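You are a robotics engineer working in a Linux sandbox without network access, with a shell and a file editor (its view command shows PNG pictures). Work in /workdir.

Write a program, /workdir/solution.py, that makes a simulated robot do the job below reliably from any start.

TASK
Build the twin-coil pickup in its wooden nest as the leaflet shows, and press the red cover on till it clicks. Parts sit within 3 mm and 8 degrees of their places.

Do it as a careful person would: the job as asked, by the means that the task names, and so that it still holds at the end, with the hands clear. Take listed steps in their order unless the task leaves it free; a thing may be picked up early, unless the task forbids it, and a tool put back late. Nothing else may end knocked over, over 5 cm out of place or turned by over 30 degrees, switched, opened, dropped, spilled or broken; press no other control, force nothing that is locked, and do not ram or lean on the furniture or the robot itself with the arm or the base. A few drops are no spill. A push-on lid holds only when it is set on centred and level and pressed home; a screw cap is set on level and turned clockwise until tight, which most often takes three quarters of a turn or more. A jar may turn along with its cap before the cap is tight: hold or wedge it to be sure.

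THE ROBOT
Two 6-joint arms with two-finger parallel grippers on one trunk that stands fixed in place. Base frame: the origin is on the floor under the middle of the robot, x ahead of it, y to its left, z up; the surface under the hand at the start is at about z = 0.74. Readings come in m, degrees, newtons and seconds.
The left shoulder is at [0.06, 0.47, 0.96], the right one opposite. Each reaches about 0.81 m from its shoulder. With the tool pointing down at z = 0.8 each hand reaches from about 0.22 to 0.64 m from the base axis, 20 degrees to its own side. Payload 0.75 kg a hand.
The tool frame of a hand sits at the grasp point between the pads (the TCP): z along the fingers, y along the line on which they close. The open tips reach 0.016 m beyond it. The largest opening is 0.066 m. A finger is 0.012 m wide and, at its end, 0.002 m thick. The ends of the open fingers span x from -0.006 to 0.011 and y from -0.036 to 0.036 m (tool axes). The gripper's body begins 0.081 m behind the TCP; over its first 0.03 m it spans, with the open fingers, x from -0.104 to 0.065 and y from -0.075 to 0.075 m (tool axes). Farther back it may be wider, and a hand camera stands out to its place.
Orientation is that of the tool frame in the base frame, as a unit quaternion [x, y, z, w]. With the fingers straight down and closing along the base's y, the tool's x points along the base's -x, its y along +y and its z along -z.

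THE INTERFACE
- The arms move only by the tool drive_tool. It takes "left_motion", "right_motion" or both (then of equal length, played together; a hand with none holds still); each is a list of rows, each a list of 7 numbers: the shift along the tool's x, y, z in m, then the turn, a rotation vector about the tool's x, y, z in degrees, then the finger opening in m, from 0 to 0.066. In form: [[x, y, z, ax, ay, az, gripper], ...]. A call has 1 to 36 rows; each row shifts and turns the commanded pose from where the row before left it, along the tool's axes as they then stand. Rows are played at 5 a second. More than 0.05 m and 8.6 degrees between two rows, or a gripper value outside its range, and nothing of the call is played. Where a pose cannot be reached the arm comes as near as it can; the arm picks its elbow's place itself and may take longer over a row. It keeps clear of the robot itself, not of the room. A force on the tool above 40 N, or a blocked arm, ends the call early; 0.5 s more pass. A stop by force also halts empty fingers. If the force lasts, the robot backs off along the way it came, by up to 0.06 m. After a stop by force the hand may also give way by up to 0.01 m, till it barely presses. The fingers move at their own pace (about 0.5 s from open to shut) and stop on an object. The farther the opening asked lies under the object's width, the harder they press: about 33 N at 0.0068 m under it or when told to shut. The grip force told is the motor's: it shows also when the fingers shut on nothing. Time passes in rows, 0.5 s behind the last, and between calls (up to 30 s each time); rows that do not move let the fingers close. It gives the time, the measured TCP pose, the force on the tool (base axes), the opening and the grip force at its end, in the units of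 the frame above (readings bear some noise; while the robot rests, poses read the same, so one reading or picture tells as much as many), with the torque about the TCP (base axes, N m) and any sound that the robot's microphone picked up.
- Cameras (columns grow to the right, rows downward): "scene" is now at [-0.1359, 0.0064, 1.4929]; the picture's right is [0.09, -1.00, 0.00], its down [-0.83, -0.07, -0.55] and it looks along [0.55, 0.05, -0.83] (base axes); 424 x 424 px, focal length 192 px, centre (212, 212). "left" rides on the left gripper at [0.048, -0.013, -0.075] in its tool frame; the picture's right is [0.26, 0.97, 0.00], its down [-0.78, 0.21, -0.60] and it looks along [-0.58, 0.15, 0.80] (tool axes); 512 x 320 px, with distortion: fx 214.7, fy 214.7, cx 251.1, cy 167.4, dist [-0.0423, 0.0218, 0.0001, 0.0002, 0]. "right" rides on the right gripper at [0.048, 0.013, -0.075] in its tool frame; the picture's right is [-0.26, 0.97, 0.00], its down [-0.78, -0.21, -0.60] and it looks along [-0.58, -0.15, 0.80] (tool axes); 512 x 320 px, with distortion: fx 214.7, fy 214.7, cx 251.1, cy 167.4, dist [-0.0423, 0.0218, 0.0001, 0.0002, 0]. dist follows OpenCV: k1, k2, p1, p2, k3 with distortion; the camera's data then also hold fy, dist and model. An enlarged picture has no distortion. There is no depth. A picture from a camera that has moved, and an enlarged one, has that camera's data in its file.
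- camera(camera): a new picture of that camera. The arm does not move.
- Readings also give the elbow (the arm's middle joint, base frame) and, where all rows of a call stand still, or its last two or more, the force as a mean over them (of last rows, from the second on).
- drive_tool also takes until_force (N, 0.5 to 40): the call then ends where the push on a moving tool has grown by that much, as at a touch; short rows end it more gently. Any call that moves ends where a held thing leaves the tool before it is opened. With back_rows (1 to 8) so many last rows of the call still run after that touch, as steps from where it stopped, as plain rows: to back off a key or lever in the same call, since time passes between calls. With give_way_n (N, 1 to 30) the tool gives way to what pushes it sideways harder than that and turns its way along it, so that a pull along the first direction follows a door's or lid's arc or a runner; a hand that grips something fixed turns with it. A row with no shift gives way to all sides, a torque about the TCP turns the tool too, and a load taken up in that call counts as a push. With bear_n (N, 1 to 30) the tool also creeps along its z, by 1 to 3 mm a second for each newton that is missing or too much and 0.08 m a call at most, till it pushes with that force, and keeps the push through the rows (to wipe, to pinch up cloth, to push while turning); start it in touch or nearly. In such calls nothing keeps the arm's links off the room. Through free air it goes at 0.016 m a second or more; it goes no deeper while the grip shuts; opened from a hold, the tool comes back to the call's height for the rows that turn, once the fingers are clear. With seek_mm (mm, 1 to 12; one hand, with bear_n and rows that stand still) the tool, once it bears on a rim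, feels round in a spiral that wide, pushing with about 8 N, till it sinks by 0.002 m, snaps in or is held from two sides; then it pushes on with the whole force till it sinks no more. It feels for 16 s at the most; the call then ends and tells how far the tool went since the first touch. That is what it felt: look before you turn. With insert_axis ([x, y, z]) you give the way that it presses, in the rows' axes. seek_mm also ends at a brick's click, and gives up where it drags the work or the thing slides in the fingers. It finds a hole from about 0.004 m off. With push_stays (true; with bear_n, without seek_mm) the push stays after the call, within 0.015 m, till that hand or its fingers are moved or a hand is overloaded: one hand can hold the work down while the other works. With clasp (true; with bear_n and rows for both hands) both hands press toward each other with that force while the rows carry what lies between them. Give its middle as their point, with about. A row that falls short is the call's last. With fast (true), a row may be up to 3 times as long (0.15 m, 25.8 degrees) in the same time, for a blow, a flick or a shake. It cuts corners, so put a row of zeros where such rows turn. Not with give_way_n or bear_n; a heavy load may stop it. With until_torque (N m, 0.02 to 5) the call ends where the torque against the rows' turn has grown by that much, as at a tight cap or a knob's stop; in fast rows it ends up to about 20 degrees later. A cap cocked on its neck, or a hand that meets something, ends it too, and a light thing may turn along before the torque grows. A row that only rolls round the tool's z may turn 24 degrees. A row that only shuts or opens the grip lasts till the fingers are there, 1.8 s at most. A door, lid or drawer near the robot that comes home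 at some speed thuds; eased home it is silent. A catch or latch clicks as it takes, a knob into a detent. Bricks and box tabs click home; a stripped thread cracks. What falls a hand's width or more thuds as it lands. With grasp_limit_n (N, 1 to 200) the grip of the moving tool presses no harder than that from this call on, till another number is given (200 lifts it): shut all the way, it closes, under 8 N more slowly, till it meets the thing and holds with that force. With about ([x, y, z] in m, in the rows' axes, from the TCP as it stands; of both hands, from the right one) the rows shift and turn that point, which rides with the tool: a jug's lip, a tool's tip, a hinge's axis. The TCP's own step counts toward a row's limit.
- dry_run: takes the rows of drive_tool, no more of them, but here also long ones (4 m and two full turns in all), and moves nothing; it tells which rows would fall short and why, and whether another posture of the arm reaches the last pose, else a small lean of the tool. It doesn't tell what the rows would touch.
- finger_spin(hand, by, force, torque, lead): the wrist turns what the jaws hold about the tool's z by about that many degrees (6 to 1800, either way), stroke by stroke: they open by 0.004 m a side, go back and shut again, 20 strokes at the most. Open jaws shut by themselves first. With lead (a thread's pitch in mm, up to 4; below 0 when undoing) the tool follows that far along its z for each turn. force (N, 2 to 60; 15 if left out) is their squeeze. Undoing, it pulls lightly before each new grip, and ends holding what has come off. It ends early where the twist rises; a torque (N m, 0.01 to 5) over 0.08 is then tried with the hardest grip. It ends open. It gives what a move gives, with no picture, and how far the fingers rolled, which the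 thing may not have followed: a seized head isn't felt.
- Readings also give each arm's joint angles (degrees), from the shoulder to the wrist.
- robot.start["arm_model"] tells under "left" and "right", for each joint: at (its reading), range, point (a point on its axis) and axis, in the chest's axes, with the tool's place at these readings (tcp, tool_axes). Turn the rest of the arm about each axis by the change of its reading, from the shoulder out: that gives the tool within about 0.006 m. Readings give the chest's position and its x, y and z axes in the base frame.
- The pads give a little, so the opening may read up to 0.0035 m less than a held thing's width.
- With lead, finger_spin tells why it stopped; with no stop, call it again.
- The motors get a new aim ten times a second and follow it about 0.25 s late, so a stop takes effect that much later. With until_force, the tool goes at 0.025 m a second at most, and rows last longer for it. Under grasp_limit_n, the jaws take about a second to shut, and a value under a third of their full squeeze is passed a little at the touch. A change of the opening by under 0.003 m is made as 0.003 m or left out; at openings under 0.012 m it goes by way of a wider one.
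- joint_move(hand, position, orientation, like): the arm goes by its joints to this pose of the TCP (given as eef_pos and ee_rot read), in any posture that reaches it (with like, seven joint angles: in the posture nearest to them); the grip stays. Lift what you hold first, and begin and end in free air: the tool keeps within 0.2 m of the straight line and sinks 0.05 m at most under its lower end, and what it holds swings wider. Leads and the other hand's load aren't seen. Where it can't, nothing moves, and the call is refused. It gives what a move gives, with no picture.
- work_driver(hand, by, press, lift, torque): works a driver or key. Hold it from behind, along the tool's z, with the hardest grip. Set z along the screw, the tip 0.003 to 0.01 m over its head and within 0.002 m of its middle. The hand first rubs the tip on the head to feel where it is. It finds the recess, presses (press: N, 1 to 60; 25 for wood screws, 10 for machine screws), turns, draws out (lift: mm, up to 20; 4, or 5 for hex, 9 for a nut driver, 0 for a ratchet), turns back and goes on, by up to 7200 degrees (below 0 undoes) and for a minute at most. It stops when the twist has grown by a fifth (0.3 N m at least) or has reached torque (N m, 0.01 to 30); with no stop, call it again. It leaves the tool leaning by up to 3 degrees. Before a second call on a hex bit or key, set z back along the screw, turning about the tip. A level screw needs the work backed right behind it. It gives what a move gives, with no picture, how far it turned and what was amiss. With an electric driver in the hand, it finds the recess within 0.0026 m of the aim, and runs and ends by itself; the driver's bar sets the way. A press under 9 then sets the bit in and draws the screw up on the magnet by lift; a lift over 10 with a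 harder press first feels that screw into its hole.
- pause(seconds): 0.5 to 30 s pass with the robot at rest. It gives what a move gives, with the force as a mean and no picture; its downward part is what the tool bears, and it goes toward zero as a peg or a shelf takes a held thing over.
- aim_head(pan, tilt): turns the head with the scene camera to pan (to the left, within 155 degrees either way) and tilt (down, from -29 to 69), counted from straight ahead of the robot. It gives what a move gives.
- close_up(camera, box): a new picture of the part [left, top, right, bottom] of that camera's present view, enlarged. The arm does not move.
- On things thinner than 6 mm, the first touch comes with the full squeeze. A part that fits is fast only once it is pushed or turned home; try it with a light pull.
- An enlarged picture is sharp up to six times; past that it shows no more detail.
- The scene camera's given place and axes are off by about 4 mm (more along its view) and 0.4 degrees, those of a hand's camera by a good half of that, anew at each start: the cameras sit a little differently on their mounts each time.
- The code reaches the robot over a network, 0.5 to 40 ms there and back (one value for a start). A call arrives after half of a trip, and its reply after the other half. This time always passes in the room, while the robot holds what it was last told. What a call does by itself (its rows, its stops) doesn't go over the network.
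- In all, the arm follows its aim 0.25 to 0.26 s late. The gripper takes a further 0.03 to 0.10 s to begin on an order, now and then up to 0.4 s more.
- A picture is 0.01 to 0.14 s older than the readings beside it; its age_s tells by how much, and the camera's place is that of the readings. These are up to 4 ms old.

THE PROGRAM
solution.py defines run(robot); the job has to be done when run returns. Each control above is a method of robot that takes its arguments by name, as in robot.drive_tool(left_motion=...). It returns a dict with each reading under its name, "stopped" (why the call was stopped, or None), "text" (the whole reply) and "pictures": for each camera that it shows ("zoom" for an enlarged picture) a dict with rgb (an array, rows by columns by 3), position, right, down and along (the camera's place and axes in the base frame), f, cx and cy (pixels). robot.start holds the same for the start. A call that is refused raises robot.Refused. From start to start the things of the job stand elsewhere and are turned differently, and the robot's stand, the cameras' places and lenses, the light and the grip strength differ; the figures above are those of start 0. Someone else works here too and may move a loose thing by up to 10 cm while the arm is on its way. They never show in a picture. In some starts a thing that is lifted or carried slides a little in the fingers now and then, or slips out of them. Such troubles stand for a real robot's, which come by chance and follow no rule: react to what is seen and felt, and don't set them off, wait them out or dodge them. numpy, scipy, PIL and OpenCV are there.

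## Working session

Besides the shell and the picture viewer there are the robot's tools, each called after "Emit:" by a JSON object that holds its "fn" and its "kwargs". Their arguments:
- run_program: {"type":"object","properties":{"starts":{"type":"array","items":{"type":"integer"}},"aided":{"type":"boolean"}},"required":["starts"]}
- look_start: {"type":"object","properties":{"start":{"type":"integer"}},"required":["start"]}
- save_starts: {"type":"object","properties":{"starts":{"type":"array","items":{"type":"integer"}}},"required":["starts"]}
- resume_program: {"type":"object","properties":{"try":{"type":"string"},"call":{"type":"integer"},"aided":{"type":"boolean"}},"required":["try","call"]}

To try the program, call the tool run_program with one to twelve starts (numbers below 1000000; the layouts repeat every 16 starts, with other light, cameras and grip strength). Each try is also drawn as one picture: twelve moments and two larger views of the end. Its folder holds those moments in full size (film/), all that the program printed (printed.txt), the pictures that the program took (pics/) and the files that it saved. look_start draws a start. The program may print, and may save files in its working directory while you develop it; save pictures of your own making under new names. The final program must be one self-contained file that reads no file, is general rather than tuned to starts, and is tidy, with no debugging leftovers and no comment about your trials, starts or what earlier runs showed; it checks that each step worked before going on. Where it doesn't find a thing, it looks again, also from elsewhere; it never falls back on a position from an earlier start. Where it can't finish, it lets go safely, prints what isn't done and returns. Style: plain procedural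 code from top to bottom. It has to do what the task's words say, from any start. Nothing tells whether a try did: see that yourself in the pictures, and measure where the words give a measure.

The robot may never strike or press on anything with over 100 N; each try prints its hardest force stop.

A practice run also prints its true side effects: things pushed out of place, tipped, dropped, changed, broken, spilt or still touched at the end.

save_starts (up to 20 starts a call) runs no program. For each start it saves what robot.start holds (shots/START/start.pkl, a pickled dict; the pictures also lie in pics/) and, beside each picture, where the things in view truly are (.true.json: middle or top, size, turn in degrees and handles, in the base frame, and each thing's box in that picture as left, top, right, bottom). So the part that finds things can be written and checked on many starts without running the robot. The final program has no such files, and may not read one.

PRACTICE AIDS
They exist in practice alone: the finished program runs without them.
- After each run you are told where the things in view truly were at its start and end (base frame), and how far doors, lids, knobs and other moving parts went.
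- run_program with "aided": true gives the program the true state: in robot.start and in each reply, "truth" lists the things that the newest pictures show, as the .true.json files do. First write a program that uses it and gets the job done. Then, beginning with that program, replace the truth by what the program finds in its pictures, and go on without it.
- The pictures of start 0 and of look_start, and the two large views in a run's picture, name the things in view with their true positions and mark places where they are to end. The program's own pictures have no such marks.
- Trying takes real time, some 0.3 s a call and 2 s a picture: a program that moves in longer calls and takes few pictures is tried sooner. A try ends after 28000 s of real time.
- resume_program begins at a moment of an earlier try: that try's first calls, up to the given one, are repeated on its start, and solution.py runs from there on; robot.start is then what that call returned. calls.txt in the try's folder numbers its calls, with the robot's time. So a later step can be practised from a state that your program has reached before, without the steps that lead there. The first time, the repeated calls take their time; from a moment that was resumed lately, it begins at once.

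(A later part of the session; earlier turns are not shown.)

```bash
cd /workdir; grep -v "step\|CHECKP" runs/019_start4/out.txt | cut -c1-230 | head -90
```

```text
[5 8s] nest [433.95 -65.21 740.     0.     0.    90.19]
[9 8s] survey [('coil', [521, -231, 747], 0.99), ('magnet', [601, -243, 744], 0.98), ('pole', [593, -161, 751], 0.92), ('pole', [524, -135, 751], 0.84), ('pole', [346, 89, 751], 0.91), ('pole', [603, 89, 751], 0.89), ('pole', [361
[25 78s] calibrated left 7 7 [ 1.76 -1.99  0.56 -0.67 -0.66 -0.64 -0.87  0.27  0.04  2.    1.01  0.86  0.44 -0.8  -0.03  0.12 -0.35 -0.13] [0.31 0.21 0.34 0.47 0.33 0.33 0.33 0.86 2.34 0.61 1.42 0.83 1.14 0.84]
[43 142s] calibrated right 7 7 [ 1.59 -1.1   0.54  0.78 -0.29  0.48 -0.55  0.24 -0.07  1.42  1.   -0.44  0.29  1.03 -1.19  0.53 -0.15  0.46] [0.54 0.44 0.4  0.43 0.38 0.33 0.58 1.14 0.58 1.09 0.9  0.98 1.03 0.96]
[43 142s] PLAN base [ 327.78 -128.81  748.74] right [ 27. -42.   0.  30.   0.   0.] cost 0.13 [0. 0.]
[45 154s] check base 0.88 [ 0.13 -1.94  1.13 -0.05 -0.16  0.07]
[51 160s] grip -0.3 width 25.6 [-0.47 -0.94  0.3  -0.41  0.02  0.01] [-0.24 -1.07  0.47 -0.48 -0.13  0.04]
[53 166s] held 0.84 [ 0.15 -0.3  -0.36 -0.35 -0.22 -0.34]
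[53 166s] seat nest 0.77 [-0.03 -0.2   0.09 -0.01  0.01 -0.01]
[58 171s] insert base 0 short 4.21 stop 0.0 width 25.6
[61 174s] held 0.84 [-0.06  0.01  0.37  0.2  -0.42 -0.08]
[61 174s] seat nest 0.79 [-0.13 -0.25 -0.02  0.    0.04  0.04]
[69 181s] insert base 1 short 0.74 stop 0.0 width 25.6
[73 184s] after base 0.9 [ 0.07 -1.11  0.86  0.03 -0.06  0.08]
[73 184s] PLAN magnet [ 600.75 -243.09  744.  ] right [12.  0.  0. 25.  0.  0.] cost 0.1 [ 0.  11.6]
[75 189s] check magnet 0.77 [ 0.84 -1.68 -0.2   0.03 -0.01  0.41]
[79 193s] grip 0.38 width 10.8 [ 0.11 -0.11 -0.38 -0.52  0.09  0.18] [ 0.15  0.33 -0.04 -0.34  0.04  0.09]
[81 198s] held 0.81 [-0.42  0.24 -0.13 -0.97 -0.4  -0.1 ]
[81 198s] seat base 0.88 [-0.11 -0.56  0.15  0.02 -0.03  0.03]
[85 202s] insert magnet 0 short 1.37 stop 1.08 width 10.8
[89 204s] after magnet 0.98 [-0.53 -0.46  0.72  1.53 -2.03 -0.5 ]
[89 204s] PLAN magnet [ 282.55 -230.77  744.  ] right [12.  0.  0. 25.  0.  0.] cost 0.1 [  0.  -11.6]
[91 210s] check magnet 0.85 [-0.58 -0.87 -0.15  0.04  0.    0.02]
[96 215s] grip -0.86 width 10.8 [-0.03 -0.5   0.86 -0.8   0.3   0.09] [-0.13 -0.6   0.96 -0.8   0.3   0.09]
[98 222s] held 0.92 [-0.05  0.1  -0.08 -1.01 -0.01 -0.02]
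[98 222s] seat base 0.86 [-0.6  -0.39  0.19  0.02 -0.04 -0.05]
[104 228s] insert magnet 0 short 2.42 stop 1.98 width 10.8
[108 230s] after magnet 0.99 [-0.9  -1.03  1.7   0.69 -1.13  0.36]
[108 230s] PLAN coil [ 520.83 -230.77  746.99] right [22.  0.  0. 25.  0.  0.] cost 0.1 [ 0.  11.6]
[110 234s] check coil 0.8 [ 0.6   0.93  0.39 -0.    0.03 -0.13]
[114 238s] grip -0.06 width 21.5 [ 0.73 -0.42  0.06 -0.52 -0.4   0.11] [ 0.71 -0.68  0.2  -0.7  -0.37  0.03]
[116 243s] held 0.83 [-1.55 -0.19 -0.3   0.49 -1.08  0.32]
[116 243s] seat base 0.83 [ 0.92 -0.87  0.13 -0.03 -0.01 -0.04]
[123 250s] insert coil 0 short 0.48 stop 0.0 width 21.5
[127 252s] after coil 0.82 [-0.67 -2.12  0.03 -3.38  1.57  0.03]
[127 252s] PLAN coil [ 374.68 -255.57  746.99] right [22.  0.  0. 25.  0.  0.] cost 0.1 [  0.  -11.6]
[129 258s] check coil 0.8 [ 0.96 -0.77  0.09 -0.01  0.05  0.09]
[134 263s] grip -0.73 width 21.5 [ 0.16  0.29  0.73 -0.63 -0.26 -0.17] [ 0.16  0.29  0.83 -0.63 -0.26 -0.16]
[136 268s] held 0.75 [-0.35 -0.2   0.13  0.15 -0.78  0.27]
[136 268s] seat base 0.6 [ 1.81 -0.65  0.01 -0.01 -0.01 -0.29]
[141 273s] insert coil 0 short 7.06 stop 6.51 width 21.5
[145 275s] after coil 0.85 [ 0.27 -0.05  1.75 -1.56  1.47  0.03]
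[145 275s] PLAN pole [ 593.05 -161.01  750.6 ] right [ 9.  0.  0. 25.  0.  0.] cost 0.1 [-28.5  11.6]
[147 280s] check pole 0.97 [ 0.08  1.04 -0.07  0.01 -0.    1.82]
[149 282s] grip 0.41 width 8.0 [ 2.32  1.09 -0.41  0.49 -0.12  0.34] [ 0.8   0.03 -1.18  0.21  0.31  0.17]
[152 292s] held 0.97 [-2.19 -0.09 -0.05  0.41  0.41  0.01]
[152 292s] seat coil 0.8 [ 0.06  1.27  0.02 -0.01  0.   -0.68]
[158 298s] insert pole 0 short 3.86 stop 3.24 width 8.0
[162 300s] after pole 0.99 [ 0.46  0.47 -0.5   0.97  1.04 -0.01]
[163 305s] PLAN pole [346.11  89.24 750.6 ] left [ 9.  0.  0. 35.  0.  0.] cost 0.31 [28.5 11.6]
[165 316s] REPLY drive_tool None ["left hand out of reach, approached as far as the arm can: row 15 (row 15: the arm would meet the robot's body; short by 0.008 m and 4.0 degrees)"]
[165 316s] joint_move refused
[165 316s] PLAN pole [346.11  89.24 750.6 ] left [ 9.  0.  0. 35.  0.  0.] cost 0.31 [28.5 11.6]
[166 318s] REPLY drive_tool None ["left hand out of reach, approached as far as the arm can: row 4 (row 4: the arm would meet the robot's body; short by 0.009 m and 3.0 degrees)"]
[166 318s] joint_move refused
[166 318s] PLAN pole [346.11  89.24 750.6 ] left [ 9.  0.  0. 35.  0.  0.] cost 0.31 [28.5 11.6]
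[167 319s] REPLY drive_tool None ["left hand out of reach, approached as far as the arm can: row 4 (row 4: the arm would meet the robot's body; short by 0.005 m and 2.0 degrees)"]
[167 319s] joint_move refused
[167 319s] PLAN pole [346.11  89.24 750.6 ] left [ 9.  0.  0. 35.  0.  0.] cost 0.31 [28.5 11.6]
[168 321s] REPLY drive_tool None ["left hand out of reach, approached as far as the arm can: row 4 (row 4: the arm would meet the robot's body; short by 0.006 m and 2.0 degrees)"]
[168 321s] joint_move refused
[168 321s] PLAN pole [346.11  89.24 750.6 ] left [ 9.  0.  0. 35.  0.  0.] cost 0.31 [28.5 11.6]
[169 322s] REPLY drive_tool None ["left hand out of reach, approached as far as the arm can: row 4 (row 4: the arm would meet the robot's body; short by 0.008 m and 2.0 degrees)"]
[169 322s] joint_move refused
[169 322s] PLAN pole [346.11  89.24 750.6 ] left [ 9.  0.  0. 35.  0.  0.] cost 0.31 [28.5 11.6]
[170 324s] REPLY drive_tool None ["left hand out of reach, approached as far as the arm can: row 4 (row 4: the arm would meet the robot's body; short by 0.009 m and 2.0 degrees)"]
[170 324s] joint_move refused
[170 324s] PLAN pole [346.11  89.24 750.6 ] left [ 9.  0.  0. 35.  0.  0.] cost 0.31 [28.5 11.6]
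[171 326s] REPLY drive_tool None ["left hand out of reach, approached as far as the arm can: row 4 (row 4: the arm would meet the robot's body; short by 0.007 m and 2.0 degrees)"]
[171 326s] joint_move refused
[171 326s] PLAN pole [346.11  89.24 750.6 ] left [ 9.  0.  0. 35.  0.  0.] cost 0.31 [28.5 11.6]
[172 327s] REPLY drive_tool None ["left hand out of reach, approached as far as the arm can: row 5 (row 5: the arm would meet the robot's body; short by 0.021 m and 2.0 degrees)"]
[172 327s] joint_move refused
[172 327s] PLAN pole [346.11  89.24 750.6 ] left [ 9.  0.  0. 35.  0.  0.] cost 0.31 [28.5 11.6]
[173 329s] REPLY drive_tool None ["left hand out of reach, approached as far as the arm can: row 4 (row 4: the arm would meet the robot's body; short by 0.009 m and 1.0 degrees)"]
[173 329s] joint_move refused
[173 329s] PLAN pole [346.11  89.24 750.6 ] left [ 9.  0.  0. 35.  0.  0.] cost 0.31 [28.5 11.6]
[174 330s] REPLY drive_tool None ["left hand out of reach, approached as far as the arm can: row 4 (row 4: the arm would meet the robot's body; short by 0.008 m and 1.0 degrees)"]
[174 330s] joint_move refused
[174 330s] PLAN pole [346.11  89.24 750.6 ] left [ 9.  0.  0. 35.  0.  0.] cost 0.31 [28.5 11.6]
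[175 332s] REPLY drive_tool None ["left hand out of reach, approached as far as the arm can: row 4 (row 4: the arm would meet the robot's body; short by 0.008 m and 1.0 degrees)"]
[175 332s] joint_move refused
[175 332s] PLAN pole [346.11  89.24 750.6 ] left [ 9.  0.  0. 35.  0.  0.] cost 0.31 [28.5 11.6]
[176 334s] REPLY drive_tool None ["left hand out of reach, approached as far as the arm can: row 4 (row 4: the arm would meet the robot's body; short by 0.007 m and 1.0 degrees)"]
[176 334s] joint_move refused
```

```bash
cd /workdir && wc -l src/*.py dev/*.py
```

```text
  113 src/a_geom.py
  125 src/b_shapes.py
  149 src/c_move.py
  173 src/d_fit.py
  169 src/e_find.py
  258 src/f_look.py
  170 src/g_plan.py
  200 src/h_work.py
   28 dev/base.py
   38 dev/dbg.py
   39 dev/kin.py
  100 dev/meas.py
   37 dev/off.py
   16 dev/plansim.py
   19 dev/show.py
 1634 total
```

```bash
cd /workdir && cat src/a_geom.py src/b_shapes.py src/c_move.py
```

```text
"""Builds the twin-coil pickup: base, two magnets, two coils, eight pole pieces and the cover.

Things are found by colour and measured by fitting their edges to the pictures. The hand cameras
also teach the program where the fingers truly are. Lengths are in m, poses are 4 x 4 matrices.
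"""
from functools import lru_cache

import cv2
import numpy as np
from scipy import ndimage
from scipy.optimize import least_squares
from scipy.spatial.transform import Rotation

MM = 0.001
DEG = np.pi / 180
TABLE = 0.74
OPEN = 0.066
SIDE = {"left": 1.0, "right": -1.0}
OTHER = {"left": "right", "right": "left"}


# ---------------------------------------------------------------- poses

def shift(x=0.0, y=0.0, z=0.0):
    T = np.eye(4)
    T[:3, 3] = x, y, z
    return T


def turn(axis, angle):
    """Rotation about axis 0, 1 or 2."""
    T = np.eye(4)
    i, j = (axis + 1) % 3, (axis + 2) % 3
    T[i, i] = T[j, j] = np.cos(angle)
    T[j, i] = np.sin(angle)
    T[i, j] = -T[j, i]
    return T


def inverse(T):
    U = np.eye(4)
    U[:3, :3] = T[:3, :3].T
    U[:3, 3] = -T[:3, 3] @ T[:3, :3]
    return U


def to_pose(twist):
    """Pose from a shift and a rotation vector."""
    T = shift(*twist[:3])
    T[:3, :3] = cv2.Rodrigues(np.array(twist[3:], float))[0]
    return T


def to_twist(T):
    return np.r_[T[:3, 3], Rotation.from_matrix(T[:3, :3]).as_rotvec()]


def apply(T, points):
    return np.asarray(points) @ T[:3, :3].T + T[:3, 3]


def unit(v):
    return v / (np.linalg.norm(v, axis=-1, keepdims=True) + 1e-12)


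def yaw_of(T):
    return np.arctan2(T[1, 0], T[0, 0])


def tilt_of(T):
    return np.arccos(np.clip(T[2, 2], -1, 1))


def distance(A, B):
    return np.linalg.norm(A[:3, 3] - B[:3, 3])


# ---------------------------------------------------------------- the arms' kinematics

ELBOW_OFFSET, UPPER_ARM, FOREARM, HAND = 0.05955, 0.3, 0.3, 0.1997


def joint_frames(hand, q):
    """The frame behind each of the six joints, and last that of the tool."""
    s = -SIDE[hand]
    links = [shift(0.06, 0.47 * SIDE[hand], 0.96) @ turn(2, s * q[0]), turn(1, q[1]),
             shift(ELBOW_OFFSET, 0, UPPER_ARM) @ turn(1, q[2]), shift(z=FOREARM) @ turn(2, s * q[3]),
             turn(1, q[4]), turn(2, s * q[5]), shift(z=HAND)]
    frames = links[:1]
    for link in links[1:]:
        frames.append(frames[-1] @ link)
    return frames


def forward(hand, q):
    return joint_frames(hand, q)[-1]


def backward(hand, T, reach=0.605):
    """Joint angles for a tool pose. If that is out of reach, the wrist keeps its height and stays short of it."""
    s = -SIDE[hand]
    w = T[:3, 3] - HAND * T[:3, 2] - [0.06, 0.47 * SIDE[hand], 0.96]
    w[:2] *= min(1, np.sqrt(reach ** 2 - w[2] ** 2) / np.linalg.norm(w[:2]))
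    a, b, d = np.hypot(ELBOW_OFFSET, UPPER_ARM), FOREARM, np.linalg.norm(w)
    crank = np.arctan2(ELBOW_OFFSET, UPPER_ARM)
    waist = np.arctan2(w[1], w[0])
    shoulder = np.arccos(w[2] / d) - np.arccos((a * a + d * d - b * b) / (2 * a * d)) - crank
    elbow = np.pi - np.arccos((a * a + b * b - d * d) / (2 * a * b)) + crank
    M = (turn(2, waist) @ turn(1, shoulder + elbow))[:3, :3].T @ T[:3, :3]
    return np.array([s * waist, shoulder, elbow, s * np.arctan2(M[1, 2], M[0, 2]),
                     np.arccos(np.clip(M[2, 2], -1, 1)), s * np.arctan2(M[2, 1], -M[2, 0])])


# ---------------------------------------------------------------- shapes of the things
# A shape has its origin in the middle of its underside and x along its length. It is made of
# edges (rows of point, tangent, and the normal of a face that must look at the camera),
# boxes (low and high corner) and upright rods (x, y, foot, top, radius). Sizes are given in mm.

def line(a, b, facing=(0, 0, 1), count=None):
    a, b = np.array(a, float), np.array(b, float)
    count = count or max(1, int(np.linalg.norm(b - a) / 2.5))
    t = (np.arange(count)[:, None] + 0.5) / count
    return np.hstack([(a + t * (b - a)) * MM, np.tile(unit(b - a), (count, 1)), np.tile(facing, (count, 1))])


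def arc(x, y, z, radius, start=0, end=360, count=12, foot=False):
    a = (start + (end - start) * (np.arange(count) + 0.5) / count) * DEG
    out = np.c_[np.cos(a), np.sin(a), 0 * a]
    facing = out if foot else np.tile([0, 0, 1], (count, 1))
    return np.hstack([([x, y, z] + radius * out) * MM, np.cross([0, 0, 1], out), facing])


def outline(length, width, radius, z, x=0.0, y=0.0, foot=0):
    """A rounded rectangle: a top edge, or the foot of an outer (1) or inner (-1) wall."""
    a, b = length / 2 - radius, width / 2 - radius
    edges = []
    for s in (1, -1):
        edges.append(line((x - a, y + s * width / 2, z), (x + a, y + s * width / 2, z), (0, s * foot, not foot)))
        if b > 1:
            edges.append(line((x + s * length / 2, y - b, z), (x + s * length / 2, y + b, z), (s * foot, 0, not foot)))
    for k, (sx, sy) in enumerate([(1, 1), (-1, 1), (-1, -1), (1, -1)] if radius else []):
        edges.append(arc(x + sx * a, y + sy * b, z, radius, 90 * k, 90 * k + 90, 2 + int(radius / 1.8), foot))
    return np.vstack(edges)


def block(length, width, radius, foot, top, x=0.0, y=0.0):
    return np.vstack([outline(length, width, radius, top, x, y), outline(length, width, radius, foot, x, y, 1)])


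def slab(length, width, radius, foot, top, x=0.0, y=0.0):
    """Boxes that fill a block with rounded corners."""
    insets = [(0.03, 0.76), (0.3, 0.3), (0.76, 0.03)] if radius else [(0, 0)]
    halves = [(length / 2 - a * radius, width / 2 - b * radius) for a, b in insets]
    return [[(x - a, y - b, foot), (x + a, y + b, top)] for a, b in halves]


def shape(edges, boxes, rods=()):
    return {"edges": np.vstack(edges), "boxes": np.reshape(boxes, (-1, 2, 3)) * MM, "rods": np.reshape(rods, (-1, 5)) * MM}


CORNERS = [(1, 1), (1, -1), (-1, 1), (-1, -1)]
HOLES = [-28.5, -9.5, 9.5, 28.5]
ROW, PIN = 11.6, 42.0


def nest_shape():
    a, b, wall, gap, floor, top = 54.9, 28.9, 5.55, 16.25, 14, 18.7
    edges, boxes = [block(140, 90, 6.5, 0.5, floor)], slab(140, 90, 6.5, 0, floor)
    for s, u in CORNERS:
        boxes += slab(wall, b + wall, 0, 0, top, s * (a + wall / 2), u * (b + wall) / 2)
        boxes += slab(a - gap, wall, 0, 0, top, s * (a + gap) / 2, u * (b + wall / 2))
        edges.append(arc(63 * s, 39 * u, floor + 0.2, 3.1))
        path = np.array([(a, 0), (a, b), (gap, b), (gap, b + wall), (a + wall, b + wall), (a + wall, 0)]) * [s, u]
        for p, q, facing in zip(path, path[1:], [(-s, 0, 0), (0, -u, 0), (-s, 0, 0), (0, u, 0), (s, 0, 0)]):
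            edges += [line((*p, top), (*q, top)), line((*p, floor), (*q, floor), facing)]
    return shape(edges, boxes)


def base_shape():
    edges = [block(108, 56, 4.4, 0.4, 2), block(98.6, 46.7, 3.2, 2, 6)]
    boxes = slab(108, 56, 4.4, 0, 2) + slab(98, 9.8, 0, 0, 6)
    for s in (1, -1):
        edges += [outline(73.4, 13.4, 0, 6, 0, s * ROW), outline(73.4, 13.4, 0, 2, 0, s * ROW, -1)]
        boxes += slab(93, 5, 0, 0, 6, 0, s * 20.8) + slab(12.6, 42, 0, 0, 6, s * 43)
    for s, u in CORNERS:
        edges.append(arc(s * PIN, u * ROW, 23.75, 1.1, count=6))
        boxes += slab(2.7, 2.7, 0, 0, 23, s * PIN, u * ROW)
    return shape(edges, boxes, [(s * PIN, u * ROW, 6, 21, 1.9) for s, u in CORNERS])


SHAPES = {
    "nest": nest_shape(),
    "rack": shape([block(72, 160, 4.7, 0.5, 15)] + [arc(x, y, 15, 5.2) for x in (-20, 20) for y in (-60, -20, 20, 60)],
                  slab(72, 160, 4.7, 0, 15)),
    "rest": shape([block(8, 48, 0, 0.5, 10, x) for x in (-34, 34)] + [block(92, 16, 0, 0.5, 3)],
                  slab(8, 48, 0, 0, 10, -34) + slab(8, 48, 0, 0, 10, 34) + slab(92, 16, 0, 0, 3)),
    "base": base_shape(),
    "magnet": shape([block(71.9, 11.9, 0, 0.5, 7.8)], slab(71.9, 11.9, 0, 0, 7.8)),
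    "coil": shape([block(95.9, 21.9, 10.95, 12.8, 14), outline(95.9, 21.9, 10.95, 0.5, foot=1)]
                  + [arc(x, 0, 14, 5.0, count=16) for x in HOLES] + [arc(x, 0, 14, 2.4) for x in (-PIN, PIN)],
                  slab(95.9, 21.9, 10.95, 12.8, 14) + slab(92, 18, 9, 0, 13) + slab(95.9, 21.9, 10.95, 0, 1.2)),
    "pole": shape([arc(0, 0, 21.2, 4.0, count=16), arc(0, 0, 0.8, 4.7, count=12, foot=True)],
                  slab(9.4, 9.4, 4.7, 0, 20.8), [(0, 0, 1.5, 20, 4.7)]),
    "cover": shape([block(104, 51.9, 5.5, 0.5, 28)] + [arc(x, y, 28, 5.3, count=16) for x in HOLES for y in (-ROW, ROW)],
                   slab(104, 51.9, 5.5, 0, 28)),
}
SIZES = {"base": (108, 56, 6), "magnet": (72, 12, 8), "coil": (96, 22, 14), "pole": (9.4, 9.4, 21.2), "cover": (104, 52, 28)}

# Where the fixtures stand and where the parts belong, seen from the nest, in the leaflet's order.
FIXTURES = {"nest": shift(), "rack": shift(x=0.155), "rest": shift(y=0.117)}
SEATS = {
    "base": [shift(z=0.014)],
    "magnet": [shift(0, y * MM, 0.016) for y in (-ROW, ROW)],
    "coil": [shift(0, y * MM, 0.024) for y in (-ROW, ROW)],
    "pole": [shift(x * MM, y * MM, 0.024) for y in (-ROW, ROW) for x in HOLES],
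    "cover": [shift(z=0.016)],
}


def finger_shape(opening):
    """The finger edges that a hand's camera sees, in the tool's frame."""
    edges = []
    for s in (1, -1):
        y, inner, back = s * opening / 2 / MM, (0, -s, -0.07), (0, 0, -1)
        edges += [line((8.7, y + s * 1.55, 16), (14.55, y + s * 15.0, -14), back), line((8.7, y, 16), (-1.3, y, 16), inner, 6),
                  line((8.7, y, 16), (14.55, y + s * 2.85, -14), back), line((-1.3, y, 16), (-11.8, y + s * 2.85, -14), inner)]
    return shape(edges, [])


def finger_planes(opening):
    """The fingers as solids of six planes each, in the tool's frame."""
    y, solids = opening / 2 / MM, []
    for s in (1, -1):
        solids.append([(0, 0, 1, -16), (0, 0, -1, -70), (1, 0, 0.22, -12.2), (-1, 0, 0.35, -6.9),
                       (0, -s, -0.095, y + 1.5), (0, s, 0.45, -y - 8.75)])
        solids.append([(0.45, 0, 1, 31), (0, 0, -1, -70), (1, 0, 0, -30), (-1, 0, 0, -25), (0, -s, 0, y + 4), (0, s, 0, -y - 26)])
    return np.array(solids) * [1, 1, 1, MM]


# ---------------------------------------------------------------- moving an arm
# An arm is a dict. Its "errors" say how it differs from its readings: six numbers for its stand,
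# six for its joints and six for its camera's mount. Each joint sags under its command and trails it.

LOWEST = np.array([-170, -100, 32, -170, 12, -171]) * DEG
HIGHEST = np.array([170, 66.5, 170, 170, 122, 171]) * DEG
SPARE = np.array([3, 2.5, 8, 3, 6, 3]) * DEG
SAG = np.array([0, 0.6, 0, 0.15, 0.2, 0]) * DEG
LAG = np.array([0.15, 1.15, 0.4, 0, 0.1, 0]) * DEG
SMALL = np.repeat([MM, DEG], 3)
TIP = np.array([3.7, 0, 16]) * MM


def new_arm(robot, hand):
    arm = {"robot": robot, "hand": hand, "opening": OPEN, "held": None, "errors": np.zeros(18), "heard": ""}
    take_reading(arm, robot.start)
    arm["command"] = forward(hand, arm["joints"])
    arm["mount"] = inverse(arm["command"]) @ camera_pose(robot.start["pictures"][hand])
    return arm


def camera_pose(picture):
    T = shift(*picture["position"])
    T[:3, :3] = Rotation.from_matrix(np.c_[picture["right"], picture["down"], picture["along"]]).as_matrix()
    return T


def take_reading(arm, reply):
    hand = arm["hand"]
    T = shift(*reply[hand + "_eef_pos"])
    T[:3, :3] = Rotation.from_quat(reply[hand + "_ee_rot"]).as_matrix()
    arm.update(joints=backward(hand, T), width=reply[hand + "_width"])


def tool_pose(arm, joints=None):
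    """Where the tool truly is at these readings."""
    joints = arm["joints"] if joints is None else joints
    return to_pose(arm["errors"][:6]) @ forward(arm["hand"], joints + arm["errors"][6:12])


def joints_for(arm, pose):
    return backward(arm["hand"], inverse(to_pose(arm["errors"][:6])) @ pose, 0.5995) - arm["errors"][6:12]


def room(joints):
    """How far the joint that is nearest to its limit can still go."""
    return min(np.min(joints - LOWEST), np.min(HIGHEST - joints))


def take_stock(arm):
    """After a stop the robot's command is unknown; this sets it to where the hand is."""
    arm["command"] = forward(arm["hand"], arm["joints"])
    try:
        take_reading(arm, arm["robot"].joint_move(hand=arm["hand"], position=arm["command"][:3, 3].tolist(),
                                                  orientation=Rotation.from_matrix(arm["command"][:3, :3]).as_quat().tolist(),
                                                  like=np.insert(arm["joints"] / DEG, 2, 0).tolist()))
    except arm["robot"].Refused:
        log("joint_move refused")
        pass


def drive(arm, commands, **options):
    """Plays a list of commanded joint angles, rounded as the robot does it. Tells whether all of it ran."""
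    rows = []
    for q in commands:
        goal = forward(arm["hand"], np.clip(q, LOWEST - SPARE, HIGHEST + SPARE))
        whole = to_twist(inverse(arm["command"]) @ goal)
        for left in range(1 + int(max(np.linalg.norm(whole[:3]) / 0.048, np.linalg.norm(whole[3:]) / (8.3 * DEG))), 0, -1):
            step = to_twist(inverse(arm["command"]) @ goal) / left
            row = np.r_[np.round(step[:3], 4), np.round(step[3:] / DEG, 1)]
            arm["command"] = arm["command"] @ to_pose(row * [1, 1, 1, DEG, DEG, DEG])
            rows.append(row.tolist() + [round(float(np.clip(arm["opening"], 0, OPEN)), 4)])
    for k in range(0, len(rows), 36):
        reply = arm["robot"].drive_tool(**{arm["hand"] + "_motion": rows[k:k + 36]}, **options)
        take_reading(arm, reply)
        arm["heard"] += reply["text"]
        if reply["stopped"] or "out of reach" in reply["text"]:
            take_stock(arm)
            return False
    return True


def follow(arm, path, rest=0):
    """Takes the joints along a path, each led by its lag."""
    way, before, commands = np.zeros(6), arm["joints"], []
    for q in path:
        way = np.where(np.abs(q - before) > 0.05 * DEG, np.sign(q - before), way)
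        commands.append(q - SAG + way * LAG)
        before = q
    return drive(arm, commands + commands[-1:] * rest)


def straight(arm, start, end, stride=0.02):
    """Joint angles along a straight line of the tool."""
    step = to_twist(inverse(start) @ end)
    count = 1 + int(max(np.linalg.norm(step[:3]) / stride, np.linalg.norm(step[3:]) / (6 * DEG)))
    return [joints_for(arm, start @ to_pose(step * (k + 1) / count)) for k in range(count)]


def miss(arm, goal, point):
    """The shift and turn, in the room's axes, that would take a point of the tool to its goal."""
    T = tool_pose(arm)
    return np.r_[apply(goal, point) - apply(T, point), to_twist(goal @ inverse(T))[3:]]


def nudge(arm, wanted, point):
    """A small shift and turn of a point of the tool. Waist and elbow stick, so shoulder and wrist make it."""
    frames = joint_frames(arm["hand"], arm["joints"] + arm["errors"][6:12])
    axes = [F[:3, 1] if j in (1, 2, 4) else -SIDE[arm["hand"]] * F[:3, 2] for j, F in enumerate(frames[:6])]
    J = np.array([np.r_[np.cross(a, apply(frames[-1], point) - F[:3, 3]), a] for a, F in zip(axes, frames)]).T
    weight = 1 / np.array([0.1 * MM, 0.1 * MM, 0.1 * MM, DEG, DEG, 0.2 * DEG])
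    step = np.linalg.lstsq(weight[:, None] * J * [0, 1, 0, 1, 1, 1], weight * wanted, rcond=None)[0]
    command = backward(arm["hand"], arm["command"])
    command[1] = max(command[1], arm["joints"][1] - 0.4 * DEG)
    return drive(arm, [command + step] * 2)


def lead(arm):
    """How far the command lies under the tool; it grows when the tool bears on something."""
    return forward(arm["hand"], arm["joints"])[2, 3] - arm["command"][2, 3]


def lower(arm, goal, point, firmness=11 * MM):
    """Feels its way straight down to the goal. Returns how far above it the tool came to rest."""
    heights, drops = [-miss(arm, goal, point)[2]], []
    while heights[-1] > 0.8 * MM and len(drops) < 30:
        if len(drops) > 1 and heights[-3] - heights[-1] < 0.25 * sum(drops[-2:]) and lead(arm) > firmness:
            break
        drops.append(min(np.clip(0.4 * heights[-1], 2.5 * MM, 4 * MM), max(0.9 * heights[-1], 1.5 * MM)))
        gain = 0.8 if len(drops) == 1 else 0.5
        wanted = gain * np.clip(miss(arm, goal, point), -3 * SMALL, 3 * SMALL) * [1, 1, 0, 0, 0, 1] - [0, 0, drops[-1], 0, 0, 0]
        moved = nudge(arm, wanted, point)
        heights.append(-miss(arm, goal, point)[2])
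        log("   step", np.round(miss(arm, goal, point) / SMALL, 1), "lead", lead(arm) / MM)
        if not moved:
            break
    return heights[-1]


def rise(arm, height):
    here = tool_pose(arm)
    return follow(arm, straight(arm, here, shift(z=height) @ here, 0.01))


def set_fingers(arm, opening, **options):
    arm["opening"] = opening
    return drive(arm, [backward(arm["hand"], arm["command"])], **options)
```

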